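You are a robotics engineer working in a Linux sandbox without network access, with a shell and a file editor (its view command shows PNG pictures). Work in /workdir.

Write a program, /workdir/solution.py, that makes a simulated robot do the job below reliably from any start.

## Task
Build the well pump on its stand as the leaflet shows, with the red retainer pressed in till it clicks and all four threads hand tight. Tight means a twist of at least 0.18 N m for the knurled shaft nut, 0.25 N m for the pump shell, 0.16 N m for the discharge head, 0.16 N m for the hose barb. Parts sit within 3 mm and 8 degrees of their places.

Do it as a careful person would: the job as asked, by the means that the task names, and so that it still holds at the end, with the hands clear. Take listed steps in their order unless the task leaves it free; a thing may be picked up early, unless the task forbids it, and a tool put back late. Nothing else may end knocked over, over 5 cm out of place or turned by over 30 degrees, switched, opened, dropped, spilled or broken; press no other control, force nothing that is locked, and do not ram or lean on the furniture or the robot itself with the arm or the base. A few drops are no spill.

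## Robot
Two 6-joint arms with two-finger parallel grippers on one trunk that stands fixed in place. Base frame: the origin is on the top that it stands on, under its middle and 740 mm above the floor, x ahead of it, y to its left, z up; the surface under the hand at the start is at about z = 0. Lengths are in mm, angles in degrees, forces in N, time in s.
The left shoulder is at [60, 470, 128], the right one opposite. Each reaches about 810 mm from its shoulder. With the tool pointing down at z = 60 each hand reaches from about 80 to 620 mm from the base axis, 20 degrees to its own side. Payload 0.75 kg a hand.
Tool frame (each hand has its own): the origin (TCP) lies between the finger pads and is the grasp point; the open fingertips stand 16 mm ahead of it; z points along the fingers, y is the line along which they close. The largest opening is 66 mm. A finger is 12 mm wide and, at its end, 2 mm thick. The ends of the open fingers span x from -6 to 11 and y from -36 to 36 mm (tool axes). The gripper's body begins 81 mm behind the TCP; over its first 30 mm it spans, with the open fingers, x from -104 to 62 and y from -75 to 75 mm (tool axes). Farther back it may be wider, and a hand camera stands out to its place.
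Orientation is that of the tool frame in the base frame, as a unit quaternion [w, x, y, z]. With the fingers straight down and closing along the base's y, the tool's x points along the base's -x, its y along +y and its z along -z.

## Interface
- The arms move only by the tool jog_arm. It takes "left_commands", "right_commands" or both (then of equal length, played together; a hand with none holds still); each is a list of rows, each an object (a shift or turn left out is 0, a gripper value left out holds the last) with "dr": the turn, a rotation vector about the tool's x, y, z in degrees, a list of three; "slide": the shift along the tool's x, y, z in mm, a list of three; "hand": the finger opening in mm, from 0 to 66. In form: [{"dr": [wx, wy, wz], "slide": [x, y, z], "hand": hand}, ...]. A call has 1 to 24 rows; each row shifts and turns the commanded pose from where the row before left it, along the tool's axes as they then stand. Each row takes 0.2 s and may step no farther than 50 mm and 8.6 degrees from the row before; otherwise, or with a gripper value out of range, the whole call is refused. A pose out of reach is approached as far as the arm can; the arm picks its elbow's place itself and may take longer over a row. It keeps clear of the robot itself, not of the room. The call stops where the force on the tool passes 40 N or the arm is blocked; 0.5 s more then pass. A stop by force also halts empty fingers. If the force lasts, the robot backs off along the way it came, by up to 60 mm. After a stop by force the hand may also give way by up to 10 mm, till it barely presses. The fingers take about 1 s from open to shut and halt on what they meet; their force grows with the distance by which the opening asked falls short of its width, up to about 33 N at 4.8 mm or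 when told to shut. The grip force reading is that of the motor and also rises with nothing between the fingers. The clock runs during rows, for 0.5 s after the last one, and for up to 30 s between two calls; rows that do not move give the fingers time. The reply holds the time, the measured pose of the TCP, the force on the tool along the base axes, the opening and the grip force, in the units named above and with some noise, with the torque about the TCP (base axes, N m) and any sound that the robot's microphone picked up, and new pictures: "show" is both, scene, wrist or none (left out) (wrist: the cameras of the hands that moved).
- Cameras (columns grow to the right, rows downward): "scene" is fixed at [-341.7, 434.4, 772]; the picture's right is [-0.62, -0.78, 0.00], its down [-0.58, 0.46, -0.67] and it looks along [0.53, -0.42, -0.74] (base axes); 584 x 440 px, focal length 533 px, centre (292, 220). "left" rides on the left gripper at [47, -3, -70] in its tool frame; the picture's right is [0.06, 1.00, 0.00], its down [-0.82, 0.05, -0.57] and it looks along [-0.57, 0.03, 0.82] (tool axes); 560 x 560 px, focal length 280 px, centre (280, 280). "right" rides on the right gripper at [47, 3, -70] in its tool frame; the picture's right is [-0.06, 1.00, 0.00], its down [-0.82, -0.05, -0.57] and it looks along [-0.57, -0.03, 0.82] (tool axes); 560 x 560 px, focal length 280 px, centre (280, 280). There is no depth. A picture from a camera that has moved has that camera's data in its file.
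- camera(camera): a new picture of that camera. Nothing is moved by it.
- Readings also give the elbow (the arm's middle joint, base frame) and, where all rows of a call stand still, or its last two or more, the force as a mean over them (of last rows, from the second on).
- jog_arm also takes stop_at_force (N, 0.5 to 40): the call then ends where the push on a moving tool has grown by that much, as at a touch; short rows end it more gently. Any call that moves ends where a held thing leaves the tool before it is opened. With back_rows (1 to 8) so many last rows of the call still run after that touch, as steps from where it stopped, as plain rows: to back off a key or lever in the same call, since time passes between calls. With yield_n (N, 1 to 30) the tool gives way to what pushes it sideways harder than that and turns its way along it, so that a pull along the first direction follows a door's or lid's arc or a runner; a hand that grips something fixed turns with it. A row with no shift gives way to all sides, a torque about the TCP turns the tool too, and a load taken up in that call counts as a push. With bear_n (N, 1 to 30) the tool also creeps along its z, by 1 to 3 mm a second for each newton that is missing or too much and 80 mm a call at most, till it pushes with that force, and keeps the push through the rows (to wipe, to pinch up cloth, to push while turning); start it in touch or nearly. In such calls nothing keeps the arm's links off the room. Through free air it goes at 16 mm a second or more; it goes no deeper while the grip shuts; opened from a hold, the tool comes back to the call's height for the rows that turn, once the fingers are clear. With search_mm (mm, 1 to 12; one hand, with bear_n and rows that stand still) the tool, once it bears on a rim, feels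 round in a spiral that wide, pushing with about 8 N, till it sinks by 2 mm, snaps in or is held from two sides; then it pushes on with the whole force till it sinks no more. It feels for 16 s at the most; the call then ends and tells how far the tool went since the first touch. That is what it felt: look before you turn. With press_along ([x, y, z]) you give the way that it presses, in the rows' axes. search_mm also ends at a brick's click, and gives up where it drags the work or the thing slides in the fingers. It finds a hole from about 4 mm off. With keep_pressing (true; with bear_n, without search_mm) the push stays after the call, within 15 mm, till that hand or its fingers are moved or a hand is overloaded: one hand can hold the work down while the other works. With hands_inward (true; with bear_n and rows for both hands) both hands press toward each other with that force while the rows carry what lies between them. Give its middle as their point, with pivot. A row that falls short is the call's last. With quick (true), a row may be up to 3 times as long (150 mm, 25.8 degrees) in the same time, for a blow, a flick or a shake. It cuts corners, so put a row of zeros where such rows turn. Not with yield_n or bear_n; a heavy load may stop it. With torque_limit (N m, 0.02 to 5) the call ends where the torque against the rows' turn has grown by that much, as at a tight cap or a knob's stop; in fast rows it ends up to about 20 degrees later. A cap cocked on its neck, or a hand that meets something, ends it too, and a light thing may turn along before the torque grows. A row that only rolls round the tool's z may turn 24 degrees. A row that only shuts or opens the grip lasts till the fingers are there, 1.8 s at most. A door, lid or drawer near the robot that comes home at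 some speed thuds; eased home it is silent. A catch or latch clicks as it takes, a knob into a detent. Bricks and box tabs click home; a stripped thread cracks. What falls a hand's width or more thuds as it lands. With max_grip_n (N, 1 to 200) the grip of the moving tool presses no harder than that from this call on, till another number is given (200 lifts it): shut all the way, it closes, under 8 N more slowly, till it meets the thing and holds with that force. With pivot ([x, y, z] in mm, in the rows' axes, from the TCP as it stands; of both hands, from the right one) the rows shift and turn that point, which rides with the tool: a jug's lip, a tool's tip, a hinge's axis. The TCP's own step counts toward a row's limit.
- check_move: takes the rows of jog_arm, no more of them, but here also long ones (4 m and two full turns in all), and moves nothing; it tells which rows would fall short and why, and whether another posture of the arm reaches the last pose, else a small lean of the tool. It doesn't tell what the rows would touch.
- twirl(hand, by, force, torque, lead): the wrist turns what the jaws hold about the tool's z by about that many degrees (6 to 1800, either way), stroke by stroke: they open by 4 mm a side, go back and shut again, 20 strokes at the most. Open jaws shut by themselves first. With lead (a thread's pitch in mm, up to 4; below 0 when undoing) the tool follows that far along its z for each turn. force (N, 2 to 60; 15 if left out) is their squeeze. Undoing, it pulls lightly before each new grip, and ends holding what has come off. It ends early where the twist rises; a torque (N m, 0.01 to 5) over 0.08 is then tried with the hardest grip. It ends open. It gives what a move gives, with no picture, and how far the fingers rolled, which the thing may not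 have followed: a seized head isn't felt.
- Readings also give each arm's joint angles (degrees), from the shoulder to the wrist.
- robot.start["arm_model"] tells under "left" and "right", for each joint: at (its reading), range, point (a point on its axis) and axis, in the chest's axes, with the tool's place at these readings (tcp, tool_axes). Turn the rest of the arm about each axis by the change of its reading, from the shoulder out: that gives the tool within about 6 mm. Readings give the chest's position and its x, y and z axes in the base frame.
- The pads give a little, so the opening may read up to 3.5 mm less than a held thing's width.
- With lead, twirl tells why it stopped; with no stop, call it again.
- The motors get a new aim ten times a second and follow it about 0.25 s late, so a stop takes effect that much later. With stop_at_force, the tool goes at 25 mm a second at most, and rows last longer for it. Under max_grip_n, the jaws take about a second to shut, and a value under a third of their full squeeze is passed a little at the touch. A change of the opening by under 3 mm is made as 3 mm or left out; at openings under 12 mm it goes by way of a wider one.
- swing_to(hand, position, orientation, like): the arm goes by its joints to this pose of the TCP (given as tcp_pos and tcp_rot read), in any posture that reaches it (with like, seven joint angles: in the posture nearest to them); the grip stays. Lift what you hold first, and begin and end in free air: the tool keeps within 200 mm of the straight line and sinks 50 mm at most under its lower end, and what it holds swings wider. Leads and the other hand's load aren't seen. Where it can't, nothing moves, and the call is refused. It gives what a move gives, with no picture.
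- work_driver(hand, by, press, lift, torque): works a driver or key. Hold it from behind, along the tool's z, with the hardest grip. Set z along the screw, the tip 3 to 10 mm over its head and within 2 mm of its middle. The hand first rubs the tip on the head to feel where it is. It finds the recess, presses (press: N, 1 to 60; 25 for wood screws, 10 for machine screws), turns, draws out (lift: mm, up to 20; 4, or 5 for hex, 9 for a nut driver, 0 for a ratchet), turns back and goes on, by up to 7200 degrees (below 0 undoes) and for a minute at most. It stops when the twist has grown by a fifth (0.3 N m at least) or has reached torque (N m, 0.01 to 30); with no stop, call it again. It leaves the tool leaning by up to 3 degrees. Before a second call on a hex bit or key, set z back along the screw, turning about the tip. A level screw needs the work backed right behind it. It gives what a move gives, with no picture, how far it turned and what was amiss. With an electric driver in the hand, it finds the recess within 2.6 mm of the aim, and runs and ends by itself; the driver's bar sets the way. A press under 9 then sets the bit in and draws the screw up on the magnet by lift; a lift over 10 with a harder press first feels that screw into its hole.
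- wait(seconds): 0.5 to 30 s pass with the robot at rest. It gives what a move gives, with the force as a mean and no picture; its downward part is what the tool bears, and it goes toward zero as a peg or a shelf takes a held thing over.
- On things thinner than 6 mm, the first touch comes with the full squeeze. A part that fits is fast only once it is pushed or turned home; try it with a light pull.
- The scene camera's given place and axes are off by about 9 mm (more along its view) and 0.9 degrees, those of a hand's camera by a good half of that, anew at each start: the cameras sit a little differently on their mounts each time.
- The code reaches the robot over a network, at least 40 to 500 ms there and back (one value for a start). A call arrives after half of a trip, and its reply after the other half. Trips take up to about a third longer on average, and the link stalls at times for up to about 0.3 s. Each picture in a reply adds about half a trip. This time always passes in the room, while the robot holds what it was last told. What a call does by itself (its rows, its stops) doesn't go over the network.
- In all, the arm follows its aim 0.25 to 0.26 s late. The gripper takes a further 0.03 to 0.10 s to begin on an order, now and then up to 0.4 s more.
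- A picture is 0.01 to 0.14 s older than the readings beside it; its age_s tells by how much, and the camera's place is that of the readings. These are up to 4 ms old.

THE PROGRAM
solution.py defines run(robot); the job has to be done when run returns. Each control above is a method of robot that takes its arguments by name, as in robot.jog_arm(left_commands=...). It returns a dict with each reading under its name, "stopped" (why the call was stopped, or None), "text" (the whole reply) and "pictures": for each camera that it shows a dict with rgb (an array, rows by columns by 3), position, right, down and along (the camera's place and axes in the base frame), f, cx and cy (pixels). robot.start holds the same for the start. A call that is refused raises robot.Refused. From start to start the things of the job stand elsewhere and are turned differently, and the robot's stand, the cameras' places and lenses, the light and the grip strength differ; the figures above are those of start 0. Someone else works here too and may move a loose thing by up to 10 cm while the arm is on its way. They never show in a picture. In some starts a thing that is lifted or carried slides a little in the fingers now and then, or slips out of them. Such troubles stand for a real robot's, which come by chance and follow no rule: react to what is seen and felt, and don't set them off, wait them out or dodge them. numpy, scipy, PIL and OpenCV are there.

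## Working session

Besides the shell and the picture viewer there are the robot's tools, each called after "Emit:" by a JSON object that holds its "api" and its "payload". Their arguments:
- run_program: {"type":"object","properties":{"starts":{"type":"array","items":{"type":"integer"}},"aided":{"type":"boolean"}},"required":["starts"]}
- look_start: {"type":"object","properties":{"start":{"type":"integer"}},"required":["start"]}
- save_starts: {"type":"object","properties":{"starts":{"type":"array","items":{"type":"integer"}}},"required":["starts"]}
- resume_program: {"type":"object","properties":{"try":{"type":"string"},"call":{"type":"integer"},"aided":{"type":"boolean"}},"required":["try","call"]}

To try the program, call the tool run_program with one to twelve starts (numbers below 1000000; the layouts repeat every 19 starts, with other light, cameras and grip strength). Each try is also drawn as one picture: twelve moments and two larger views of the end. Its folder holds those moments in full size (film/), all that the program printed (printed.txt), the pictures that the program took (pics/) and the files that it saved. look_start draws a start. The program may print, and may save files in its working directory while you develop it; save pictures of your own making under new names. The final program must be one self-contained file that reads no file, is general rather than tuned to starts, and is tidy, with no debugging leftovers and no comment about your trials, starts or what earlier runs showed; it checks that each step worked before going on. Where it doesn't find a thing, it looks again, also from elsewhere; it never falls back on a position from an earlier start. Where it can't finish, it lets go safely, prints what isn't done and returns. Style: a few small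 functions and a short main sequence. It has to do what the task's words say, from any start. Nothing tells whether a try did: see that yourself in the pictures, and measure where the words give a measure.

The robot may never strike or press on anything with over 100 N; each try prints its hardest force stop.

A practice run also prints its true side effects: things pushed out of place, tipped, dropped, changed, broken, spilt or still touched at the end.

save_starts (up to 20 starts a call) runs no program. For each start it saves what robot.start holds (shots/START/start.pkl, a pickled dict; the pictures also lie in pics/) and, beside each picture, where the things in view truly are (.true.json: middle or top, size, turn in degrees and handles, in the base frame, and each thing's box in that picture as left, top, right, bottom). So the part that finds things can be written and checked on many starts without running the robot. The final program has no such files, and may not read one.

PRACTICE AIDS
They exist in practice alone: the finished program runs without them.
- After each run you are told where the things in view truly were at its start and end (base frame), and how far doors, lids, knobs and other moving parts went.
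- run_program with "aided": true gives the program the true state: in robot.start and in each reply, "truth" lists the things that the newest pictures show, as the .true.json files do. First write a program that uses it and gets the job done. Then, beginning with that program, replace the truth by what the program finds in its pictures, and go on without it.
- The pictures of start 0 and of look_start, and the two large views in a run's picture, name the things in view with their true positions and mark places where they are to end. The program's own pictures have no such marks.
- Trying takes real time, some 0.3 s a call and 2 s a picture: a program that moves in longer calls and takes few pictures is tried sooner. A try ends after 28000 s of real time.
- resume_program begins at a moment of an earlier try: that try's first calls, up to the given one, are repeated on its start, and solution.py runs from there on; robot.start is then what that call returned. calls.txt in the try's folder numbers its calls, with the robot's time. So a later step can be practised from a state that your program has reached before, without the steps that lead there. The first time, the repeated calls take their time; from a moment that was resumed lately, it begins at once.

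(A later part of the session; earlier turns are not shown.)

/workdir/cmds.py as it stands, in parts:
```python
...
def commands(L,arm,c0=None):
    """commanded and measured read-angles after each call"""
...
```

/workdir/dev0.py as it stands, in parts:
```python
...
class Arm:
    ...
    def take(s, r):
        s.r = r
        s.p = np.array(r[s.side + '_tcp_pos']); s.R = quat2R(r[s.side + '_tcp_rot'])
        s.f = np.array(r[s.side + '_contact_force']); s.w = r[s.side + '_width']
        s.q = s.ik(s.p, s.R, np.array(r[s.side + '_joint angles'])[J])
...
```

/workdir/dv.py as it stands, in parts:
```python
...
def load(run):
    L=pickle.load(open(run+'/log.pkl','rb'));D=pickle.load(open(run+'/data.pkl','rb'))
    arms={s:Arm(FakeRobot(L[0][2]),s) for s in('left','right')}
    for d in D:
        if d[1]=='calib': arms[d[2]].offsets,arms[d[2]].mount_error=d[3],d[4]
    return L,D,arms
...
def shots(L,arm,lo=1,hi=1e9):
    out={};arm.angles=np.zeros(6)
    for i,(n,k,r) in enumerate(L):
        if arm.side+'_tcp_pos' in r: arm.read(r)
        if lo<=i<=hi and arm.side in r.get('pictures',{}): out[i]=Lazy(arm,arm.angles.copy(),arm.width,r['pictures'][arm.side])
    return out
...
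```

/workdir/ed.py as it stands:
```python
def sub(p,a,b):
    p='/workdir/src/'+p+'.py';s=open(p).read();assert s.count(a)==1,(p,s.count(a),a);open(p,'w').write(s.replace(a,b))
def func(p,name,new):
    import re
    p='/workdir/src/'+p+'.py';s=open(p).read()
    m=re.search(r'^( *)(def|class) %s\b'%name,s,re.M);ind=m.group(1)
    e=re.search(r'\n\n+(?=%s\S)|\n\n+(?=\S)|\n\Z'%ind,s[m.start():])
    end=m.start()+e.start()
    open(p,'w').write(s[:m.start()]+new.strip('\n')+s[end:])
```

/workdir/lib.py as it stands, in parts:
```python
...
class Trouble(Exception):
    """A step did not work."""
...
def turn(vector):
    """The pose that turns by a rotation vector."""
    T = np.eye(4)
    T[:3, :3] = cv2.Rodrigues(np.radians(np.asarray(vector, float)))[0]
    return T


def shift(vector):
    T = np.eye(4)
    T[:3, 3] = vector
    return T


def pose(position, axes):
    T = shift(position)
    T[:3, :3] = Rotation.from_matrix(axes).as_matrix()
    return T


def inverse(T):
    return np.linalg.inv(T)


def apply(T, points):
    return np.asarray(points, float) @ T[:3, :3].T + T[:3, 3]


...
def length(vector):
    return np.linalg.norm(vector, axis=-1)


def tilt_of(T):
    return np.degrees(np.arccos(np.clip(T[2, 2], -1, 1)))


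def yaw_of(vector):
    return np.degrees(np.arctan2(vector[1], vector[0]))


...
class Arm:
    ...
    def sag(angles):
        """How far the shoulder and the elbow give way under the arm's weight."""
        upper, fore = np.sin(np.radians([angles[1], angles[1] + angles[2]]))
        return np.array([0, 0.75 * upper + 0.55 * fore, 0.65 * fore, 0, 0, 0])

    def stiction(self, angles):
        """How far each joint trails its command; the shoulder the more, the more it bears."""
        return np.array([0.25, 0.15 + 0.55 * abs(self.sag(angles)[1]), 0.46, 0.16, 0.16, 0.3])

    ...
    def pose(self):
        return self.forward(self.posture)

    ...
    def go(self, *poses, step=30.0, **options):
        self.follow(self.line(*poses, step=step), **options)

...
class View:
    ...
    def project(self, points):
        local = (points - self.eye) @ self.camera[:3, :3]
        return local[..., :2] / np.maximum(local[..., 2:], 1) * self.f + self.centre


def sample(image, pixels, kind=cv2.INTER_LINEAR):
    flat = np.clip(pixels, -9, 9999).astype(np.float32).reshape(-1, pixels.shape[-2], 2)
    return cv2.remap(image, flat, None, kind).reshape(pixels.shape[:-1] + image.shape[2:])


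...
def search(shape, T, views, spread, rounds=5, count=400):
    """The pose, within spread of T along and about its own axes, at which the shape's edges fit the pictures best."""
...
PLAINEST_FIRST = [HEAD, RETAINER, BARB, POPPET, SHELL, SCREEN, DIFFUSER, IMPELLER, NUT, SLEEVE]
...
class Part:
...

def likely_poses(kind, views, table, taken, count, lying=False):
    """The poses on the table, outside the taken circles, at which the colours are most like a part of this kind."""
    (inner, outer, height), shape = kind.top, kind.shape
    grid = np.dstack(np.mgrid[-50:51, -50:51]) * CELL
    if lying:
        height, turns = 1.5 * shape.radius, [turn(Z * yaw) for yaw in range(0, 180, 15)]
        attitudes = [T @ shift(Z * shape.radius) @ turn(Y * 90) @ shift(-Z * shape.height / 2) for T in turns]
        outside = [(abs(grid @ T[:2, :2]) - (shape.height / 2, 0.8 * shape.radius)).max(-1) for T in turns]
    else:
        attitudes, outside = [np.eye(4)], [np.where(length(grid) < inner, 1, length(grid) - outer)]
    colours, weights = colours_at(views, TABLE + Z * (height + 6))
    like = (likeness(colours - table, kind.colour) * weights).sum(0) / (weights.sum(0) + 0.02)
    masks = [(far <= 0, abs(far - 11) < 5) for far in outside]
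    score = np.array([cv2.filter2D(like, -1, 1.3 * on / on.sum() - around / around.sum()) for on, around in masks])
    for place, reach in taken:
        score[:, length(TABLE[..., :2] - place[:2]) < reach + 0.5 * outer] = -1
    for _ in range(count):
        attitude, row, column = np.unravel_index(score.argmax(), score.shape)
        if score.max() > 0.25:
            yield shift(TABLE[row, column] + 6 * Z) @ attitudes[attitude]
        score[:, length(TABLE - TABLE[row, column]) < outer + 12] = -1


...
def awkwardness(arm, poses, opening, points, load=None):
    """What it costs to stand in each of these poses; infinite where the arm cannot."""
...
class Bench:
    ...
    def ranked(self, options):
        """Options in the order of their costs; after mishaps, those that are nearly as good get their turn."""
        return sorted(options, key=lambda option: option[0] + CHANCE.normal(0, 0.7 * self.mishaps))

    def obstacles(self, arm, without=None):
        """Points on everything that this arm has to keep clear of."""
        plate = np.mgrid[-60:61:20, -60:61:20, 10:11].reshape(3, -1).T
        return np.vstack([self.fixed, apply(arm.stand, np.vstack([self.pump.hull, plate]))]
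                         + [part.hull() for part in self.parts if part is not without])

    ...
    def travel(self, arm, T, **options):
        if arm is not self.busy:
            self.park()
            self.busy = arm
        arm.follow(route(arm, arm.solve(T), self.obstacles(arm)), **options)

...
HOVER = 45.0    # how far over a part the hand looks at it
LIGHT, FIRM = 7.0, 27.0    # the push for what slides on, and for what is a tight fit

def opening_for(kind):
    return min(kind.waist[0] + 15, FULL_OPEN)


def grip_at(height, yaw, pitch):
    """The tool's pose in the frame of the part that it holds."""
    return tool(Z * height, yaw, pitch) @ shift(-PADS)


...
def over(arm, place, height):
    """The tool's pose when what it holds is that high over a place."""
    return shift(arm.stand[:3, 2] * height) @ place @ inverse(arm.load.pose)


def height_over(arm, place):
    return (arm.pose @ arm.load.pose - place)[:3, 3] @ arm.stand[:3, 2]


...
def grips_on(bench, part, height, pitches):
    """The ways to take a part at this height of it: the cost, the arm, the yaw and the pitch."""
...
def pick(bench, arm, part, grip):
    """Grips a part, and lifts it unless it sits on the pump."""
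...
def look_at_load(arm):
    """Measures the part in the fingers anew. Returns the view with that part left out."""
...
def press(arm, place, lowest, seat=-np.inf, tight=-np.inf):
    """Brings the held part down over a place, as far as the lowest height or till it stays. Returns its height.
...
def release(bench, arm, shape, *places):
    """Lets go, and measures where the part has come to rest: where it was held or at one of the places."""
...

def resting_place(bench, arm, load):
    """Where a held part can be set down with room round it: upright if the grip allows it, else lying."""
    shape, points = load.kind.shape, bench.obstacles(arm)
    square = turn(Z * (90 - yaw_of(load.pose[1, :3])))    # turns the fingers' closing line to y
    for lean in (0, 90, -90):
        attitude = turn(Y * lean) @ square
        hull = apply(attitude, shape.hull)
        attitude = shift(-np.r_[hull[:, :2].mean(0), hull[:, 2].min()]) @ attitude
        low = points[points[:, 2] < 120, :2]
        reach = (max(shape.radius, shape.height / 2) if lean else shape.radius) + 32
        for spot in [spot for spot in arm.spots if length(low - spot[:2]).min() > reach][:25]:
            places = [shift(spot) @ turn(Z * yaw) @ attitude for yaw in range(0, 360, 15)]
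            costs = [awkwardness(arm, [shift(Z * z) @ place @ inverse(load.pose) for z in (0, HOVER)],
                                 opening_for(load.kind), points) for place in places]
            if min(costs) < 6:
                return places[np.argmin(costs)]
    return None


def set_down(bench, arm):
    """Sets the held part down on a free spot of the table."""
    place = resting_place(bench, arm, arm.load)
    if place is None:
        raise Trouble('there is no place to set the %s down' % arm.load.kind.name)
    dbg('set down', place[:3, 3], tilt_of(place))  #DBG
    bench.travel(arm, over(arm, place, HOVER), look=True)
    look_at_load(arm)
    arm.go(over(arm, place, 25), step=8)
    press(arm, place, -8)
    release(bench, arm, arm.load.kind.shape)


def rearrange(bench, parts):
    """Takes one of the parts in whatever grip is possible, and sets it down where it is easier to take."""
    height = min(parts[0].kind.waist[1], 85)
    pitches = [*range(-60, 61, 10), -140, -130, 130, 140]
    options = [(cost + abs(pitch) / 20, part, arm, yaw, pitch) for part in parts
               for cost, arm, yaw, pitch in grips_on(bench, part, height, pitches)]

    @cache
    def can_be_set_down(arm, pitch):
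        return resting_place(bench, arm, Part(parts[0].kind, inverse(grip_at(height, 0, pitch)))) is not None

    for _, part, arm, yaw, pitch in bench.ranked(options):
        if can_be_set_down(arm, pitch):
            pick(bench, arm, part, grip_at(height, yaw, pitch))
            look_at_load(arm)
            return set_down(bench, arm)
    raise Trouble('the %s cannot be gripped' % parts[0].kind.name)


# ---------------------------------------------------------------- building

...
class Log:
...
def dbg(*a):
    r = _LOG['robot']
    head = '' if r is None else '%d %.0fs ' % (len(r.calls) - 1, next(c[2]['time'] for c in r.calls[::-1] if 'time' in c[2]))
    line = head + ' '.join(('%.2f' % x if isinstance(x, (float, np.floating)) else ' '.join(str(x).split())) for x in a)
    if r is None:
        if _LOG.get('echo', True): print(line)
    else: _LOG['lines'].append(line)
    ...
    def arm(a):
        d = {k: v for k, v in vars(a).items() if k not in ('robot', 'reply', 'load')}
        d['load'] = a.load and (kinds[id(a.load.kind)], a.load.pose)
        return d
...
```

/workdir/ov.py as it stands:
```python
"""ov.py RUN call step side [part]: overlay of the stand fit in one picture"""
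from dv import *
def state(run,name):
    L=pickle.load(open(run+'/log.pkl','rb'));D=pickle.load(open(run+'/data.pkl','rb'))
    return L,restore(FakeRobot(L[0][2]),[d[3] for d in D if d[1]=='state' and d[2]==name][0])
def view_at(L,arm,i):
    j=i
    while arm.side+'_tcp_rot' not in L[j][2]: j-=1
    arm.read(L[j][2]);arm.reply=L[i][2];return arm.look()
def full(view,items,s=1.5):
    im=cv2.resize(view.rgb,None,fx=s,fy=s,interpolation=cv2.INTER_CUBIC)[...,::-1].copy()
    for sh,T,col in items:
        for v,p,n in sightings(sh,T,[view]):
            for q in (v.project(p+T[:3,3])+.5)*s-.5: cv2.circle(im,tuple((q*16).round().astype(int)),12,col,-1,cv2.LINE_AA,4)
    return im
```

```bash
cd /workdir && PYTHONPATH=. python -c "
from ed import *
sub('c_view','search(shape, T, views, [3, 3, 2, 3, 3, 0])','search(shape, T, views, [3, 3, 3, 0, 0, 0])')"; python ep.py runs/041_start50 "impeller" 268 365 | cut -c1-200
```

```text
268 T(0 0 z60 t0) trim [-0.6 1.1 1.4]
269  trim [0.0 0.1 0.9]; socket -0.06
270  gripped 17.4 [0.7 -0.48 1.1 0.41 -0.06 0.36]
271  fitting 3.0 60 80 [-76.8 25.5 89.0 2.7 35.0 -4.1]
272 T(-1 -4 z194 t5) load [-5.8 -0.11 3.5 0.16 -5.8 -0.07] 0.71 17.4; stand [0.4 -0.33 0.09] 0.58 0.13; fitting 5.4 60 80 [-76.6 27.3 84.1 1.9 44.0 -3.3]
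273 T(-2 0 z191 t0) trim [1.7 0.1 0.0]
274 T(0 0 z191 t0) trim [-1.0 0.0 -0.6]
275 T(-1 0 z191 t0) trim [0.3 0.1 -0.3]
276 T(-1 2 z179 t1) press [1.9 1.6 179.1] F-1.3 Fz 1.2
277 T(-1 2 z168 t1) press [1.8 1.1 168.0] F-1.0 Fz 1.2
278 T(-1 2 z160 t1) trim [1.0 -1.8 0.3]
279 T(-1 1 z160 t1) trim [0.3 -1.0 -0.1]
280 T(0 0 z161 t0) trim [-0.8 0.3 -0.7]
281 T(-2 0 z160 t0) trim [1.5 -0.1 0.1]
282 T(1 0 z160 t1) 
283 T(0 0 z154 t0) press [0.4 -0.9 153.9] F1.4 Fz 1.7
284 T(0 0 z153 t0) press [-0.1 -0.2 152.7] F5.1 Fz 11.3
285  press [-0.1 -0.2 152.8] F9.5 Fz 15.6
286  press [-0.0 -0.3 152.7] F13.8 Fz 21.5
287  press [-0.1 -0.3 152.7] F18.1 Fz 20.9
288 T(0 0 z153 t1) press [-0.2 -0.5 152.6] F22.3 Fz 32.9
289 T(0 0 z152 t1) press [-0.1 -0.6 152.3] F26.5 Fz 32.0
290 T(0 0 z146 t0) press [0.1 -0.6 146.1] F26.1 Fz 31.6
291 T(0 0 z142 t0) press [0.2 -0.5 141.8] F26.9 Fz 33.3
292 T(0 0 z128 t0) press [0.3 -0.4 127.0] F21.9 Fz 27.6
293 T(0 0 z121 t0) press [0.2 -0.6 120.3] F23.0 Fz 29.5
294 T(0 0 z111 t0) press [0.2 -0.5 110.4] F22.6 Fz 31.8
295 T(0 0 z106 t0) press [0.1 -0.6 105.3] F24.4 Fz 33.5
296 T(0 0 z94 t0) press [0.2 -0.8 93.4] F23.0 Fz 30.6
297 T(0 0 z92 t0) CUT left ['stopped in row 5 (left hand): the force on the tool passed its limit ; press [-0.3 -0.3 91.3] F26.5 Fz; CAUGHT 91.3 80
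299 T(0 0 z93 t0) back 0.30 [1.2, -2.1, -15.5]
300 T(0 0 z92 t0) back 0.02 [0.3, 0.02, -18.0]
301  back 0.24 [0.87, 1.0, -18.3]
303  load [-0.16 0. 0.21 -0.69 -1.4 0.3] 0.54 17.4; stand [-0.8 6.6 -0.44] 0.49 0.21
304  press [-0.1 -0.3 91.6] F4.6 Fz 8.2
305  press [-0.1 -0.4 91.8] F9.3 Fz 10.8
306  press [-0.1 -0.2 91.6] F13.8 Fz 16.7
307  press [-0.1 -0.3 91.6] F18.3 Fz 25.9
308  press [0.1 -0.4 91.5] F22.9 Fz 26.1
309  press [0.0 -0.4 91.3] F27.3 Fz 32.3; CAUGHT 91.3 80
311  back 0.09 [-0.7, 1.7, -17.9]
312  back 0.48 [-0.67, 3.1, -19.8]
313  back 0.64 [-1.1, 3.5, -19.4]
315  load [-0.46 0.4 0.81 -1.7 -1.7 0.68] 0.53 17.4; stand [-1.7 8.8 -0.7] 0.54 0.30
316  press [-1.0 -0.7 90.8] F4.6 Fz 3.5
317  press [-1.0 -0.8 90.9] F9.4 Fz 9.5
318  press [-1.0 -0.8 90.9] F14.1 Fz 16.0
319  press [-1.0 -0.9 90.9] F18.9 Fz 23.9
320  press [-0.9 -0.9 90.9] F23.6 Fz 28.8
321  press [-0.9 -1.0 90.5] F28.2 Fz 30.1; CAUGHT 90.5 80
323 T(0 0 z92 t1) back 0.44 [-1.9, -2.0, -14.1]
324  back 0.74 [-1.5, -0.51, -18.0]
325  back 0.93 [-1.6, 2.4, -20.8]
327  load [-0.05 -0.14 -0.23 0.16 -0.27 -0.05] 0.60 17.4; stand [-4.1 8.2 -4.9] 0.52 0.28; TROUBLE the impeller does not go on
329 T(0 0 z93 t1) st t1 back 1.00 [0.73, -4.4, -15.0]
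330 T(0 0 z93 t1) back 0.49 [0.03, -0.27, -17.9]
331  back 0.77 [-0.76, 0.7, -19.4]
335  released impeller [0.21 -0.14 0.37 -4.1 -0.16 -0.02] 0.59
342  stand [-0.68 5.5 -0.8] 0.50 0.33; on axis [-0.22 1.2 93.8] 1.8 0.52; fetch 7.3; pick left impeller [175.0 5.3 96.0] 1.8 pitch 30.0
343  look impeller [-1.1 -0.28 -0.76 0.77 -0.05 -0.01] 0.59
344  look impeller [0.15 -0.25 -0.06 -0.37 -0.77 0.01] 0.51; trim [-2.7 -0.3 0.1]
345  trim [0.1 -0.7 0.1]; socket 8.4
346  gripped 17.4 [-0.96 -0.19 0.37 -0.37 -1.4 -7.6]
347  press [-0.4 -0.2 92.8] F5.1 Fz 15.6
348 T(0 0 z93 t0) press [-0.3 -0.4 92.7] F10.1 Fz 21.3
349 T(0 0 z92 t1) press [-0.3 -0.2 92.3] F15.1 Fz 23.9
350 T(0 0 z84 t1) press [-0.4 -0.1 83.8] F15.3 Fz 22.2
351 T(0 0 z80 t1) press [-0.2 0.2 80.2] F18.4 Fz 28.8
352  press [-0.2 0.1 79.8] F21.8 Fz 37.7
355 T(0 0 z80 t0) released impeller [-1.1 -0.04 -0.28 -0.09 0.66 -0.] 0.61; ===== s4 diffuser; fetch 8.9; pick left diffuser [251.6 211.8 11.8] 1.7 pitch 38.0
356  look diffuser [-1.2 -0.5 -1.4 -0.45 1.7 0.02] 0.69
357  look diffuser [0.01 -0.12 -0.14 -0.06 -0.22 0.] 0.68; trim [-0.5 -0.1 2.5]
358  trim [0.5 -1.2 -0.1]
359  gripped 46.9 [0.91 -1.6 -1.4 -0.44 -0.41 -0.22]
360  fitting 4.2 60 77 [-74.3 18.8 103.3 -11.6 20.5 15.6]
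361  load [-0.05 -0.32 0.17 0.25 0.45 -0.21] 0.62 46.9; stand [-0.34 0.25 0.05] 0.70 0.26; fitting 4.6 60 77 [-74.4 18.5 104.0 -11.7 19.4 15.8]
362  press [0.5 0.0 187.9] F0.2 Fz 0.1
363  press [1.6 1.0 179.9] F0.2 Fz 1.0
364  trim [1.2 -1.9 0.0]
365  trim [-0.3 -1.4 -0.3]
```

```bash
cd /workdir && python ep.py runs/041_start50 "diffuser" 522 660 | cut -c1-220 | grep -v "^[0-9]*  trim\|) trim"
```

```text
522 T(0 -1 z117 t0) press [-0.2 0.5 148.7] F2.6 Fz 10.5
523  press [-0.2 0.6 146.6] F6.0 Fz 13.0
524  press [-0.3 0.2 140.2] F7.2 Fz 14.4
525  press [-0.4 0.3 139.9] F10.2 Fz 18.2
528  released impeller [0.44 -0.68 -0.33 -0.32 -0.71 0.47] 0.73; ===== s10 diffuser; pick left diffuser [362.6 363.3 27.2] 89.2 pitch 50.0
529  look diffuser [-0.68 -0.19 -2.7 1.6 3.0 0.26] 0.61
530  look diffuser [0.86 -0.33 1.9 -1.3 -2.4 0.09] 0.64; trim [0.4 0.1 2.5]
533  gripped 46.6 [0.36 -0.8 -0.65 -0.53 -0.04 0.08]
535  load [-0.31 -0.08 0.75 -0.24 0.1 0.29] 0.71 46.6; set down [119.1 154.9 24.1] 90.0
536  load [-0.6 0.11 0.33 0.07 -0.07 -0.08] 0.72 46.6
538  press [-17.6 -3.6 0.2] F1.8 Fz 1.1
539  press [-12.1 -2.0 -0.5] F2.1 Fz 1.1
540  press [-8.8 -1.1 -0.6] F4.8 Fz 9.7
541  press [-8.7 -1.1 -0.8] F8.9 Fz 14.9
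544  released diffuser [0.89 4.0 0.72 -0.05 -0.19 -0.15] 0.74; pick left diffuser [119.3 159.6 33.6] 90.2 pitch 50.0
545  look diffuser [-1.1 0.55 -2.1 0.68 2.5 -0.3] 0.51
546  look diffuser [-0.34 0.07 2.1 0.41 1.5 -0.1] 0.45; trim [1.3 -0.3 2.2]
548  gripped 47.7 [0.32 1.2 -1.6 -0.14 0.03 -0.19]
550  load [-1.1 0.05 -1.2 0.17 -4.1 -0.15] 0.82 47.7; set down [130.0 152.0 -0.5] 0.00
552  load [-1.1 -0.76 0.09 0.04 0.04 -0.03] 0.81 47.7
554  press [-1.4 2.2 17.9] F1.0 Fz 1.1
555  press [-0.9 0.9 10.4] F-0.1 Fz 1.6
556  press [-0.1 1.8 10.7] F9.4 Fz 17.9
559  released diffuser [-0.15 -0.14 -0.33 0.34 -0.74 0.] 0.74; fetch 3.6; pick left diffuser [130.1 150.1 9.8] 0.50 pitch 0.00
561  look diffuser [1.7 -0.29 0.07 0.18 -0.08 0.01] 0.72
562  look diffuser [0.14 -0.09 -0.21 -0.12 -0.07 -0.] 0.64; trim [-0.2 -3.0 -2.4]
565  gripped 47.7 [0.87 -0.47 -0.02 -0.81 -0.28 0.07]
566  fitting 2.2 140 137 [-76.5 37.0 55.3 0.84 88.3 4.4]
567 T(-1 -3 z199 t1) load [0.08 -0.34 -0.48 0.33 -0.43 -0.01] 0.52 47.7; stand [0.13 0.12 0.06] 0.58 0.26; fitting 2.3 140 137 [-76.6 37.5 54.7 1.2 89.0 4.2]
568 T(0 3 z189 t1) press [2.3 -2.2 188.8] F-0.7 Fz 1.2
569 T(1 4 z174 t2) press [2.3 -3.6 174.4] F-3.6 Fz 0.4
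575 T(-1 6 z157 t2) press [5.9 -4.0 157.1] F-2.9 Fz 1.3
576 T(0 2 z155 t1) press [2.0 -1.2 155.4] F0.9 Fz 0.4
577 T(0 4 z153 t2) press [3.2 -2.3 153.3] F0.5 Fz 0.5
582 T(0 0 z154 t4) 
583 T(1 0 z151 t4) press [-0.0 -0.2 150.3] F3.3 Fz -0.1
584 T(2 1 z144 t4) press [-0.1 -1.4 144.2] F5.2 Fz 1.1
585 T(1 1 z143 t4) press [0.1 -1.4 142.7] F8.1 Fz 6.8
586 T(1 1 z142 t4) press [-0.0 -1.0 142.4] F8.8 Fz 9.1; CAUGHT 142.4 137
587 T(1 1 z144 t4) 
588 T(1 1 z159 t5) back 14.6 [-1.2, 4.1, -1.4]
589  load [-0.52 -0.06 -0.28 0.16 -3.8 -0.01] 0.53 47.6; stand [-0.22 0.06 -0.02] 0.62 0.39
590 T(2 1 z162 t1) press [-0.5 -2.4 162.6] F5.4 Fz -1.7
591 T(3 -1 z159 t1) press [-2.3 -1.5 159.3] F6.8 Fz 0.5
592 T(1 0 z156 t0) press [-0.3 -1.0 155.6] F6.7 Fz -0.5
593 T(2 0 z155 t0) press [-1.2 -1.5 155.3] F7.5 Fz 1.0
598 T(2 -1 z147 t0) press [-1.8 -1.0 146.5] F5.3 Fz 1.0
599 T(3 -1 z145 t1) press [-1.8 -1.2 145.5] F8.4 Fz 1.3; CAUGHT 145.5 137
600 T(3 -1 z151 t1) 
601 T(2 -2 z169 t1) back 17.9 [-0.72, 3.4, -1.7]
602  load [-0.25 -0.15 0.46 -0.26 -0.47 -0.05] 0.51 47.6; stand [-0.04 0.01 0.02] 0.60 0.40
603 T(3 2 z169 t1) press [1.0 -2.2 168.9] F5.8 Fz -2.1
604 T(3 0 z167 t1) press [-0.1 -1.3 166.0] F7.1 Fz 0.6
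605 T(3 0 z166 t0) press [-0.2 -0.7 165.5] F8.7 Fz 1.2; CAUGHT 165.5 137
606 T(3 0 z171 t0) 
607 T(3 0 z190 t1) back 19.1 [-1.4, 4.4, -2.1]
608  load [0.31 -0.09 0.3 0.41 0.07 0.05] 0.52 47.6; stand [0.01 0.15 -0.03] 0.59 0.49
609 T(2 2 z193 t1) press [-0.3 -4.4 192.2] F7.7 Fz -0.5; CAUGHT 192.2 137
610 T(2 2 z202 t1) 
611 T(0 0 z223 t1) back 21.2 [-1.4, 5.7, -2.9]
612  load [-0.07 0.16 -0.19 -0.15 -0.09 -0.02] 0.51 47.6; stand [0.24 0.17 0.02] 0.57 0.49
613 T(1 2 z227 t1) press [1.1 -1.4 227.0] F8.8 Fz 0.9; CAUGHT 227.0 137
614 T(0 3 z237 t1) 
615 T(1 4 z255 t1) back 17.4 [-0.9, 4.3, -2.3]
616  load [-0.24 0.39 0.02 -0.64 -0.2 -0.07] 0.52 47.6; stand [0.03 0.3 0.02] 0.58 0.48
617 T(-1 3 z255 t1) press [4.2 -3.4 254.1] F6.3 Fz 1.1
618 T(0 3 z251 t0) press [4.1 -4.0 250.3] F6.4 Fz -1.1
619 T(1 1 z248 t0) press [2.0 -3.1 247.4] F7.0 Fz -2.4
620 T(-1 1 z246 t0) press [2.9 -2.0 245.7] F7.8 Fz -2.5
621 T(1 -2 z242 t0) press [0.3 -1.0 241.4] F6.0 Fz -0.9
622 T(1 -2 z240 t1) press [-0.1 -0.8 239.3] F6.3 Fz 0.1
627 T(0 0 z238 t2) 
628 T(-1 0 z224 t3) press [3.1 -0.9 223.1] F-3.6 Fz 0.8
629 T(1 0 z210 t3) press [1.8 -2.5 209.6] F-3.1 Fz 2.5
630 T(1 2 z200 t3) press [2.6 -3.2 199.7] F-3.0 Fz 2.0
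635 T(1 -2 z195 t1) 
636 T(2 -3 z185 t2) press [-1.6 0.5 184.2] F-0.9 Fz 1.6
637 T(2 -4 z178 t2) press [-2.2 0.8 177.3] F-1.8 Fz 1.5
641 T(1 -2 z162 t1) press [-0.5 0.0 161.8] F-0.2 Fz 1.0
642 T(1 -2 z154 t1) press [-0.6 0.3 152.9] F-0.7 Fz 0.7
644 T(1 -1 z138 t1) press [0.0 -0.3 136.8] F-0.8 Fz 1.5
645 T(1 -1 z137 t1) press [-0.3 -0.0 136.3] F3.5 Fz 9.9
647 T(1 -1 z137 t0) 
648  released diffuser [0.47 -2.1 -1.4 -4.7 -1.5 -0.09] 0.63; ===== s11 bearing sleeve; fetch 3.6; pick left bearing sleeve [199.7 159.3 10.3] 3.5 pitch 0.00
649  look bearing sleeve [-0.3 -1.1 -1.1 1.2 1.7 -0.] 0.78
650  look bearing sleeve [0.11 0.43 0.81 0.14 -0.38 -0.01] 0.62; trim [-1.3 -0.1 -0.6]
651  gripped 17.8 [-0.71 0.29 -0.43 0.32 -0.61 -0.32]
652  fitting 2.2 330 160 [-76.0 37.4 50.6 -0.31 92.5 4.4]
653  load [0.56 -0.28 -0.44 -0.84 -0.69 -0.01] 0.66 17.8; stand [-0.23 -0.41 -0.02] 0.60 0.32; fitting 2.4 330 160 [-75.7 38.0 49.7 -1.2 93.4 4.8]
657  press [1.1 -0.8 186.6] F3.7 Fz 1.8
658  press [0.1 -0.2 183.1] F6.8 Fz 3.6
659  press [-0.0 0.5 172.7] F2.5 Fz 1.9
660  press [-0.1 0.3 164.9] F3.2 Fz 1.9
```

```bash
cd /workdir && cat cmds.py; sed -n '/^567 /,/^591 /p' runs/041_start50/dbg.txt | cut -c1-150
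```

```text
from dv import *
def commands(L,arm,c0=None):
    """commanded and measured read-angles after each call"""
    arm.read(L[0][2]);C=arm.forward(arm.angles-arm.sag(arm.angles) if c0 is None else c0);out={}
    for i,(n,k,r) in enumerate(L):
        if arm.side+'_tcp_pos' not in r: continue
        arm.read(r)
        if arm.side+'_commands' in k:
            for row in k[arm.side+'_commands']: C=C@shift(row.get('slide',[0,0,0]))@turn(row.get('dr',[0,0,0]))
            if r['stopped'] or 'out of reach' in r['text']: C=arm.forward(arm.angles)
        out[i]=(arm.solve(C),arm.angles.copy(),r)
    return out
def jac(arm,q,point):
    T=arm.forward(q);return np.array([np.r_[(apply(arm.forward(q+d*1e-3),point)-apply(T,point))/1000,np.radians(gap(T,arm.forward(q+d*1e-3))[3:])]/np.radians(1e-3) for d in np.eye(6)]).T
567 1042s load [ 0.08 -0.34 -0.48 0.33 -0.43 -0.01] 0.52 47.70
567 1042s stand [0.13 0.12 0.06] 0.58 0.26
567 1042s fitting 2.30 140 137 [-76.63 37.46 54.71 1.18 88.95 4.23]
568 1044s press [ 2.34 -2.23 188.77] [-0.18 0.04 -0.08] -0.72 [1.4, -5.4, 1.2]
569 1046s press [ 2.34 -3.57 174.43] [ 0.48 -0.24 0.28] -3.57 [0.16, -0.54, 0.36]
570 1047s trim [ 0.7 -0.73 0.8 ] [ 0.34 -0.02 0.23]
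571 1048s trim [-0.73 -1.76 1.19] [ 0.16 0.29 -0.17]
572 1048s trim [ 0.37 -1.25 1.4 ] [ 0.26 0.05 -0.01]
573 1050s trim [ 0.37 -1.25 1.4 ] [ 0.26 0.05 -0.01]
575 1052s press [ 5.91 -4.01 157.08] [ 1.42 0.47 -0.23] -2.93 [1.47, -3.16, 1.33]
576 1054s press [ 2.02 -1.18 155.43] [0.21 0.14 0.14] 0.93 [0.76, -1.93, 0.43]
577 1055s press [ 3.2 -2.32 153.29] [0.62 0.09 0.06] 0.48 [0.54, -0.97, 0.53]
578 1056s trim [ 1.38 -6.57 -0.01] [-1.02 -0.2 0.04]
579 1057s trim [ 0.72 -1.86 2.44] [ 0.27 0.05 -0.41]
580 1058s trim [ 1.32 -0.07 -4.39] [ 0.67 -0.16 0.37]
581 1059s trim [-0.91 -0.44 -5.94] [ 0.64 0.49 -0.1 ]
583 1062s press [ -0.04 -0.21 150.26] [-0.64 -0.33 -0.39] 3.34 [-0.31, 1.85, -0.11]
584 1064s press [ -0.14 -1.45 144.21] [-0.59 0.08 0.08] 5.19 [0.19, -0.34, 1.12]
585 1066s press [ 0.12 -1.35 142.73] [-0.58 -0.08 0.07] 8.06 [-0.13, 1.88, 6.81]
586 1067s press [ -0.04 -0.97 142.37] [-0.8 -0.34 -0.1 ] 8.78 [0.06, 0.01, 9.13]
586 1067s CAUGHT 142.37 137
588 1070s back 14.63 [-1.24, 4.1, -1.45]
589 1070s load [-0.52 -0.06 -0.28 0.16 -3.78 -0.01] 0.53 47.60
589 1070s stand [-0.22 0.06 -0.02] 0.62 0.39
590 1072s press [ -0.54 -2.42 162.62] [-0.93 -0.21 0.2 ] 5.43 [-0.95, 4.81, -1.68]
591 1074s press [ -2.26 -1.52 159.26] [-1.08 -0.38 0.18] 6.83 [-0.2, 0.63, 0.52]
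```

```bash
cd /workdir && cat > tmp/c1.py <<'EOF'
import sys; sys.path.insert(0,'/workdir')
from ov import *
from cmds import commands
run=sys.argv[1];lo,hi=int(sys.argv[2]),int(sys.argv[3])
L,b=state(run,'s0');arm=b.arms[sys.argv[4]=='left']
out=commands(L,arm)
prev=None
for i in range(lo,hi+1):
    if i not in out: continue
    c,q,r=out[i]
    if prev is not None:
        print(i,'dcmd',(c-prev[0]),'dq',(q-prev[1]),'lead',(c-q+arm.sag(q)),len(L[i][1].get(arm.side+'_commands',[])))
    prev=(c,q)
print(q,arm.stiction(q),arm.sag(q))
EOF
OMP_NUM_THREADS=1 python tmp/c1.py runs/041_start50 560 600 left | sed 's/  */ /g'
```

```text
561 dcmd [-1.05 2.02 -0.41 1.73 -2.45 -6.94] dq [-1.16 2.13 -0.29 1.7 -2.69 -7.07] lead [-0.19 0.98 0.54 0.06 -0.26 -0.06] 3
562 dcmd [-0.16 5.13 4.37 0.94 -8.3 -0.82] dq [ 0.02 4.22 4.03 1.01 -8.27 -0.65] lead [-0.37 1.89 0.82 -0.02 -0.28 -0.23] 7
563 dcmd [ 0.01 0.82 -1.49 0. -0.13 -0.24] dq [-0.09 0.86 -0.92 0.38 0.13 -0.44] lead [-0.27 1.86 0.25 -0.4 -0.54 -0.03] 2
564 dcmd [ 0. 0. 0. -0.83 0.93 0.95] dq [-0.11 0.31 -0.13 -0.5 0.72 0.2 ] lead [-0.16 1.55 0.37 -0.72 -0.33 0.72] 2
565 dcmd [0. 0. 0. 0. 0. 0.] dq [-0.03 0.01 -0.04 0. 0.03 0.08] lead [-0.13 1.54 0.42 -0.73 -0.36 0.64] 2
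566 dcmd [-0.05 -6.04 -3.96 0. 8.81 -0.03] dq [ 0.02 -4.63 -3.94 -0.24 8.58 0.18] lead [-0.2 0.11 0.44 -0.48 -0.13 0.42] 5
567 dcmd [ 1.46 24.5 -62.39 0.97 39.41 46.83] dq [ 0.63 24.87 -65.56 0.62 40.81 46.76] lead [ 0.63 0.1 3.69 -0.14 -1.54 0.5 ] 16
568 dcmd [ 0.09 -1.92 2.55 0.3 -1.57 0.04] dq [ 0.17 -1.67 4.7 0.23 -2.73 0.22] lead [ 0.55 -0.16 1.55 -0.06 -0.38 0.32] 6
569 dcmd [-0.51 1.14 2.37 -0.03 -2.1 -0.6 ] dq [-0.05 -0.02 2.81 0.41 -2.2 -0.42] lead [ 0.08 1. 1.11 -0.5 -0.28 0.14] 6
570 dcmd [-0. -0.14 0.46 -0.31 -1.24 0.58] dq [-0.04 -0.01 0.61 -0.44 -1.35 0.4 ] lead [ 0.13 0.87 0.96 -0.36 -0.16 0.32] 2
571 dcmd [ 0. 0. 0. 0.46 -0.22 -0.82] dq [ 0.04 -0.07 0.19 0.34 -0.02 -0.34] lead [ 0.09 0.93 0.76 -0.25 -0.37 -0.16] 2
572 dcmd [ 0. 0. -0. -0.61 -0.19 0.75] dq [-0.03 0.02 0.01 -0.25 -0.07 0.11] lead [ 0.11 0.92 0.76 -0.61 -0.49 0.48] 2
573 dcmd [ 0. 0. 0. -0. -0. -0.] dq [0. 0. 0. 0. 0. 0.] lead [ 0.11 0.92 0.76 -0.61 -0.49 0.48] 2
574 dcmd [0. 0. 0. 0. 0. 0.] dq [-0. 0.03 -0.06 -0. 0.03 -0. ] lead [ 0.12 0.89 0.82 -0.61 -0.53 0.49] 2
575 dcmd [-0.02 -0.2 3.59 0.01 -0.82 0.01] dq [ 0.04 0.03 2.61 -0.11 -0.89 0.27] lead [ 0.06 0.67 1.8 -0.49 -0.46 0.23] 6
576 dcmd [ 0. -0.06 -0.01 0.32 -1.51 -0.67] dq [-0.01 0. 0.28 0.03 -1.52 -0.41] lead [ 0.07 0.61 1.52 -0.19 -0.45 -0.03] 5
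577 dcmd [-0. 0.13 0.74 -0. -0.01 0.6 ] dq [-0.04 -0.04 0.48 0.15 -0.06 0.04] lead [ 0.1 0.78 1.78 -0.34 -0.41 0.53] 3
578 dcmd [-0.01 -0.14 1.99 -0.31 -1.14 -0.01] dq [ 0.03 -0.28 1.47 -0.01 -0.78 0.11] lead [ 0.07 0.91 2.3 -0.65 -0.77 0.41] 3
579 dcmd [ 0. 0. 0. -0.01 -1.74 -0.61] dq [-0.02 -0.06 0.53 -0.07 -1.78 -0.51] lead [ 0.09 0.97 1.77 -0.59 -0.74 0.3 ] 2
580 dcmd [ 0.01 -0.03 -2.45 -0.01 1.45 1.05] dq [ 0.01 0.04 -1.38 -0.28 0.98 0.81] lead [ 0.09 0.9 0.71 -0.32 -0.27 0.54] 2
581 dcmd [ 0. -0. -0.19 0.62 0.17 -0.96] dq [-0.02 -0.06 -0.2 0.63 0.15 -0.48] lead [ 0.11 0.95 0.71 -0.32 -0.25 0.06] 2
582 dcmd [-0. 0. 0. -0.64 0. 0.73] dq [ 0.03 -0.02 0.02 -0.5 -0.09 0.01] lead [ 0.08 0.96 0.69 -0.46 -0.16 0.78] 2
583 dcmd [-0.01 0.02 1.48 0.5 -0.9 -0.01] dq [-0.06 0.06 0.61 0.36 -0.56 0.43] lead [ 0.14 0.92 1.56 -0.31 -0.49 0.34] 6
584 dcmd [ 0.5 0.51 0.95 -0.33 -0.71 -0.61] dq [ 0.31 -0. 1.15 -0.38 -1.01 -0.18] lead [ 0.33 1.43 1.37 -0.25 -0.19 -0.09] 6
585 dcmd [-0.49 0.05 1.07 0.32 -1.13 -0.02] dq [-0.1 -0.05 0.37 0.15 -0.34 -0.1 ] lead [-0.06 1.53 2.07 -0.09 -0.98 -0.01] 6
586 dcmd [-0. 0.02 0.26 -0.01 -0.27 -0. ] dq [-0.12 -0.16 0.33 0.2 -0.45 0.04] lead [ 0.06 1.71 1.99 -0.3 -0.8 -0.06] 6
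587 dcmd [ 0.3 -2.13 -0.89 -0. 0.41 0.43] dq [ 0.07 -0.11 -0.1 -0.16 0.23 0.07] lead [ 0.28 -0.32 1.21 -0.15 -0.62 0.31] 4
588 dcmd [-0.25 1.54 -3.3 0.01 3.02 -0.39] dq [-0.02 -0.09 -2.65 0.04 2.49 -0.17] lead [ 0.05 1.31 0.56 -0.18 -0.09 0.09] 5
590 dcmd [-0.27 3.71 -6.57 0.49 6.83 -0.11] dq [-0.04 3.83 -6.88 0.43 7.17 0.02] lead [-0.18 1.22 0.87 -0.12 -0.43 -0.04] 4
591 dcmd [-0.01 0.5 0.28 -0.02 -0.35 0.02] dq [-0.03 0.25 0.22 0.13 -0.66 -0.02] lead [-0.16 1.47 0.93 -0.26 -0.13 -0. ] 6
592 dcmd [-0. 0.32 0.18 -0.33 0.28 -0.02] dq [ 0.04 0.5 -0.1 -0.51 0.5 0.05] lead [-0.2 1.29 1.21 -0.08 -0.35 -0.07] 4
593 dcmd [-0. 0.15 0.09 0.32 -0.02 -0. ] dq [-0.06 -0.03 0.11 0.38 -0.24 -0.09] lead [-0.15 1.48 1.18 -0.15 -0.13 0.01] 3
594 dcmd [ 0.01 -1.03 1.61 0.03 -1.41 -0.02] dq [ 0.02 -0.1 2.06 -0.04 -1.7 0.07] lead [-0.16 0.55 0.73 -0.08 0.16 -0.08] 3
595 dcmd [ 0. 0. 0. -0.86 -0.19 -0. ] dq [-0.02 0.08 -0.16 -0.39 0.22 -0.05] lead [-0.14 0.47 0.89 -0.54 -0.26 -0.04] 2
596 dcmd [ 0. -0. 0. -0.07 0.16 0.75] dq [ 0.03 -0.05 -0.04 -0.28 0.14 0.58] lead [-0.17 0.52 0.93 -0.33 -0.25 0.13] 2
597 dcmd [-0. 0. 0. 0.47 0.03 -1.08] dq [ 0.01 0.06 -0.3 0.1 0.06 -0.56] lead [-0.18 0.46 1.23 0.04 -0.27 -0.39] 2
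598 dcmd [ 0. -0.07 0.93 0.55 -1.06 -0.14] dq [-0.07 0.01 0.13 0.67 -0.49 -0.17] lead [-0.11 0.39 2.03 -0.07 -0.84 -0.36] 6
599 dcmd [-0. 0.46 0.44 -0.32 -0.21 -0. ] dq [-0.04 -0.07 0.31 0.14 -0.26 -0.35] lead [-0.07 0.92 2.16 -0.53 -0.79 -0. ] 6
600 dcmd [ 0.4 -1.41 -1.93 0.37 1.13 -0.08] dq [ 0.02 0.04 -1.21 -0.02 1.01 0.03] lead [ 0.32 -0.53 1.44 -0.14 -0.66 -0.12] 4
[-75.21 41.04 46.71 0.8 99.35 3.16] [0.25 0.72 0.46 0.16 0.16 0.3 ] [0. 1.04 0.65 0. 0. 0. ]
```

```bash
cd /workdir && python - <<'EOF'
import glob,re,numpy as np
rows=[];low=[]
for f in sorted(glob.glob('runs/039*/dbg.txt')+glob.glob('runs/04[01]*/dbg.txt')):
    step=''
    for l in open(f):
        w=l.split()
        if len(w)<3: continue
        if w[2]=='=====': step=w[3]
        if w[2]=='press':
            p=re.findall(r'\[([^\]]*)\]',l);F=float(l.split(']')[2].split()[0]);Fz=float(p[2].split(',')[-1]) if len(p)>2 else np.nan
            z=float(p[0].split()[2]);rows.append((F,Fz))
            if F>5 and Fz<3: low.append('%s %s@%s F%.0f/%.0f'%(f.split('/')[1][4:],step,w[0],F,Fz))
        if w[2]=='CAUGHT' and Fz<10: print(f.split('/')[1],step,w[0],z,F,Fz)
a=np.array(rows);a=a[np.isfinite(a[:,1])]
for lo,hi in((-9,0),(0,2),(2,4),(4,6),(6,8),(8,10),(10,15),(15,20),(20,30)):
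    s=a[(a[:,0]>=lo)&(a[:,0]<hi),1];print(lo,hi,len(s),np.percentile(s,[1,10,50,90,99]).round(1))
print(len(low),low[:60])
EOF
```

```text
039_start27 s13 586 155.53 7.57 7.92
039_start27 s13 607 156.67 8.78 8.85
039_start31 s13 527 155.65 8.84 8.3
039_start31 s13 537 155.7 8.69 7.07
039_start32 s13 495 154.79 8.79 8.88
039_start32 s13 506 154.76 8.7 8.14
039_start32 s13 516 156.31 7.12 5.03
039_start32 s13 526 157.03 7.61 3.76
039_start32 s13 599 155.26 8.36 4.72
040_start20 s15 649 213.93 9.0 9.01
040_start20 s15 654 213.72 7.44 9.54
040_start20 s15 659 212.22 7.41 8.85
040_start21 s11 374 162.16 8.01 8.93
040_start21 s13 484 157.82 7.75 4.81
040_start30 s13 577 155.76 8.68 8.42
040_start34 s13 468 155.56 8.85 8.19
040_start34 s13 477 158.05 8.76 8.15
040_start34 s17 738 232.76 8.06 7.55
040_start35 s13 505 155.23 7.94 5.75
040_start35 s13 515 157.36 8.33 4.54
040_start35 s13 526 155.46 8.72 8.29
040_start35 s13 534 156.63 7.18 5.64
040_start35 s13 544 155.98 7.09 3.39
040_start35 s13 552 155.08 8.59 7.59
040_start35 s13 563 155.38 8.88 7.82
040_start35 s13 570 154.93 8.79 8.77
040_start35 s13 577 155.47 8.83 9.78
040_start35 s13 631 155.49 7.27 4.81
040_start35 s13 641 156.92 8.13 6.63
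040_start35 s13 652 155.28 8.78 9.39
040_start36 s13 526 156.28 8.17 5.34
040_start37 s17 696 239.44 8.87 4.37
041_start38 s15 648 211.18 8.97 9.28
041_start43 s12 416 186.05 8.16 6.07
041_start45 s13 465 157.63 7.79 7.76
041_start45 s13 475 157.26 7.29 5.88
041_start45 s13 495 155.93 8.82 8.61
041_start45 s13 506 157.19 8.85 8.28
041_start45 s13 523 155.29 8.73 9.75
041_start49 s12 394 187.04 7.02 7.14
041_start49 s13 518 156.96 8.69 8.97
041_start49 s13 525 157.67 8.81 8.89
041_start49 s13 536 156.27 8.81 9.62
041_start49 s13 547 157.95 9.0 5.76
041_start49 s13 559 156.78 8.9 8.92
041_start49 s15 729 223.42 7.09 8.53
041_start50 s10 586 142.37 8.78 9.13
041_start50 s10 599 145.51 8.36 1.32
041_start50 s10 605 165.54 8.68 1.19
041_start50 s10 609 192.2 7.74 -0.46
041_start50 s10 613 226.97 8.77 0.88
041_start50 s13 790 154.73 8.75 8.96
041_start50 s13 803 155.95 8.63 6.85
041_start50 s13 814 155.31 8.91 4.61
041_start50 s13 833 157.57 8.67 9.02
041_start50 s13 842 155.62 9.01 5.37
041_start50 s13 853 156.58 7.78 5.6
041_start50 s13 864 155.05 8.82 8.58
041_start50 s13 884 158.43 8.83 8.82
041_start56 s13 539 157.32 7.49 6.05
041_start56 s13 548 157.27 7.37 5.7
041_start56 s13 570 154.85 8.49 9.58
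041_start56 s13 580 156.67 7.88 5.27
-9 0 1174 [-2.6 -1.1  1.   1.6  3. ]
0 2 2019 [-2.7 -1.1  1.1  2.4  7.1]
2 4 587 [-2.7 -0.5  4.3 10.3 12.2]
4 6 434 [-2.5  3.   9.5 13.  14.3]
6 8 419 [-0.8  4.8 11.3 14.6 16.3]
8 10 461 [ 4.6  9.1 14.1 17.  19.7]
10 15 490 [12.  15.2 18.3 22.4 26.9]
15 20 218 [16.3 19.1 22.8 28.9 32.7]
20 30 93 [20.1 21.2 30.9 37.1 40.8]
42 ['start28 s17@641 F6/3', 'start29 s14@700 F6/1', 'start31 s12@404 F6/-0', 'start32 s15@761 F6/2', 'start32 s15@762 F6/1', 'start32 s15@763 F7/2', 'start32 s15@764 F7/2', 'start34 s13@467 F7/3', 'start36 s8@331 F5/2', 'start36 s11@421 F6/2', 'start36 s11@422 F6/2', 'start38 s11@389 F5/2', 'start38 s17@699 F5/1', 'start40 s13@492 F5/1', 'start44 s13@534 F5/2', 'start49 s13@517 F6/3', 'start49 s13@558 F6/3', 'start49 s17@796 F6/-1', 'start49 s17@797 F7/-3', 'start50 s10@584 F5/1', 'start50 s10@590 F5/-2', 'start50 s10@591 F7/1', 'start50 s10@592 F7/-0', 'start50 s10@593 F8/1', 'start50 s10@598 F5/1', 'start50 s10@599 F8/1', 'start50 s10@603 F6/-2', 'start50 s10@604 F7/1', 'start50 s10@605 F9/1', 'start50 s10@609 F8/-0', 'start50 s10@613 F9/1', 'start50 s10@617 F6/1', 'start50 s10@618 F6/-1', 'start50 s10@619 F7/-2', 'start50 s10@620 F8/-2', 'start50 s10@621 F6/-1', 'start50 s10@622 F6/0', 'start50 s13@789 F5/0', 'start50 s13@796 F5/-6', 'start50 s13@797 F6/-5', 'start50 s13@841 F5/2', 'start56 s13@569 F6/3']
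```

```bash
cd /workdir
cat > tmp/e42.py <<'EOF'
from ed import *
sub('f_find','''def likely_poses(kind''','''def laid(shape, tilt):
    """The pose of a shape that is tilted about y and touches the table, with its middle over the origin."""
    hull = apply(turn(Y * tilt), shape.hull)
    return shift(-np.r_[hull[:, :2].mean(0), hull[:, 2].min()]) @ turn(Y * tilt)


def likely_poses(kind''')
sub('f_find',"attitudes = [T @ shift(Z * shape.radius) @ turn(Y * 90) @ shift(-Z * shape.height / 2) for T in turns]","attitudes = [T @ laid(shape, 90) for T in turns]")
func('i_hand','resting_place','''
def resting_place(bench, arm, load, tilts):
    """Where a held part can be set down with room round it, at the first of these tilts that the grip allows."""
    shape, points = load.kind.shape, bench.obstacles(arm)
    low = points[points[:, 2] < 120, :2]
    square = turn(Z * (90 - yaw_of(load.pose[1, :3])))    # turns the fingers' closing line to y
    for tilt in tilts:
        reach = length(apply(laid(shape, tilt), shape.hull)[:, :2]).max() + 32
        for spot in [spot for spot in arm.spots if length(low - spot[:2]).min() > reach][:25]:
            places = [shift(spot) @ turn(Z * yaw) @ laid(shape, tilt) @ square for yaw in range(0, 360, 15)]
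            costs = [awkwardness(arm, [shift(Z * z) @ place @ inverse(load.pose) for z in (0, HOVER)],
                                 opening_for(load.kind), points) for place in places]
            if min(costs) < 6:
                return places[np.argmin(costs)]
    return None


def standing_tilts(kind):
    """The tilts from which a part that is let go comes to stand on its foot."""
    return (0, 15, -15, 30, -30) if kind.shape.height < 2 * kind.shape.radius else (0,)
''')
func('i_hand','set_down','''
def set_down(bench, arm):
    """Sets the held part down on a free spot of the table, standing if the grip allows it."""
    kind = arm.load.kind
    place = resting_place(bench, arm, arm.load, standing_tilts(kind) + LYING)
    if place is None:
        raise Trouble('there is no place to set the %s down' % kind.name)
    dbg('set down', place[:3, 3], tilt_of(place))  #DBG
    bench.travel(arm, over(arm, place, HOVER), look=True)
    look_at_load(arm)
    arm.go(over(arm, place, 25), step=8)
    press(arm, place, -8)
    touching = Z * height_over(arm, place) + place[:3, 3] * (1, 1, 0)
    release(bench, arm, kind.shape, *[shift(touching)] * (5 < tilt_of(place) < 45))
''')
func('i_hand','rearrange','''
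def rearrange(bench, parts):
    """Takes one of the parts in whatever grip is possible, and sets it down where it is easier to take."""
    kind = parts[0].kind
    height, pitches = min(kind.waist[1], 85), [*range(-60, 61, 10), -140, -130, 130, 140]
    options = bench.ranked((cost + abs(pitch) / 20, part, arm, yaw, pitch) for part in parts
                           for cost, arm, yaw, pitch in grips_on(bench, part, height, pitches))

    @cache
    def can_be_set_down(arm, pitch, tilts):
        return resting_place(bench, arm, Part(kind, inverse(grip_at(height, 0, pitch))), tilts) is not None

    for tilts in ((0,), standing_tilts(kind), LYING):
        for _, part, arm, yaw, pitch in options:
            if can_be_set_down(arm, pitch, tilts):
                pick(bench, arm, part, grip_at(height, yaw, pitch))
                look_at_load(arm)
                return set_down(bench, arm)
    raise Trouble('the %s cannot be gripped' % kind.name)
''')
sub('i_hand','''LIGHT, FIRM =''','''LYING = (90, -90)    # the tilts of a part on its side
LIGHT, FIRM =''')
EOF
PYTHONPATH=. python tmp/e42.py && python build.py && cat > tmp/t1.py <<'EOF'
import sys,time; sys.path.insert(0,'/workdir')
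from ov import *
L,b=state('runs/041_start42','s12')
arm=b.arms[1]
print(arm.spots[:5])
for kind in PLAINEST_FIRST:
    s=kind.name.ljust(15);h=min(kind.waist[1],85);t=time.time()
    a=b.arms[kind.side=='left']
    for pitch in (-60,-40,-20,0,30,40,45,52,60,130,140):
        P=resting_place(b,a,Part(kind,inverse(grip_at(h,0,pitch))),standing_tilts(kind)+LYING)
        s+=' %d:%s'%(pitch,'-' if P is None else '%.0f'%tilt_of(P))
    print(s,'%.0fs'%(time.time()-t))
EOF
OMP_NUM_THREADS=1 python tmp/t1.py
```

```text
[[370. 236.   0.]
 [370. 248.   0.]
 [370. 260.   0.]
 [370. 272.   0.]
 [238. 296.   0.]]
discharge head  -60:30 -40:0 -20:0 0:0 30:0 40:0 45:0 52:0 60:15 130:90 140:90 3s
retainer        -60:30 -40:15 -20:0 0:0 30:0 40:0 45:0 52:15 60:15 130:90 140:90 4s
hose barb       -60:90 -40:90 -20:0 0:0 30:0 40:0 45:0 52:90 60:90 130:90 140:90 2s
valve poppet    -60:90 -40:0 -20:0 0:0 30:0 40:0 45:0 52:0 60:0 130:90 140:90 1s
pump shell      -60:0 -40:0 -20:0 0:0 30:0 40:0 45:0 52:0 60:0 130:90 140:90 1s
inlet screen    -60:30 -40:0 -20:0 0:0 30:0 40:0 45:0 52:0 60:15 130:90 140:90 3s
diffuser        -60:30 -40:15 -20:0 0:0 30:0 40:0 45:0 52:15 60:15 130:90 140:90 4s
impeller        -60:30 -40:15 -20:0 0:0 30:0 40:0 45:0 52:0 60:15 130:90 140:90 3s
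shaft nut       -60:30 -40:15 -20:0 0:0 30:0 40:0 45:0 52:15 60:15 130:90 140:90 3s
bearing sleeve  -60:30 -40:15 -20:0 0:0 30:0 40:0 45:0 52:15 60:15 130:90 140:- 4s
```

```bash
cd /workdir && cat > tmp/t2.py <<'EOF'
import sys,time; sys.path.insert(0,'/workdir')
from ov import *
L,b=state('runs/041_start45','s0')
G=np.stack(np.meshgrid(np.arange(-220, 560, 1.5), np.arange(-640, 640, 1.5), 6.0, indexing='ij'), -1)[:, :, 0]
def mosaic(views):
    C=0;W=0
    for v in views:
        px=v.project(G);s=v.eye-G
        w=sample(v.clear,px)*np.maximum(s[...,2]/length(s)-0.45,0)**2
        C=C+sample(v.rgb.astype(np.float32),px)*w[...,None];W=W+w
    return C/(W[...,None]+0.01)
views=[]
for arm,lo,hi in((b.arms[0],707,719),(b.arms[1],720,730)):
    views+=[f() for f in shots(L,arm,lo,hi).values()]
print(len(views))
im=mosaic(views)[::-1,::-1,::-1].clip(0,255).astype(np.uint8).copy()
P=lambda x,y:(int((640-y)/1.5),int((560-x)/1.5))
cv2.rectangle(im,P(380,460),P(-110,-460),(0,255,0))
cv2.imwrite('tmp/a.png',cv2.resize(im,None,fx=1.5,fy=1.5))
EOF
OMP_NUM_THREADS=1 python tmp/t2.py
```

```text
23
```

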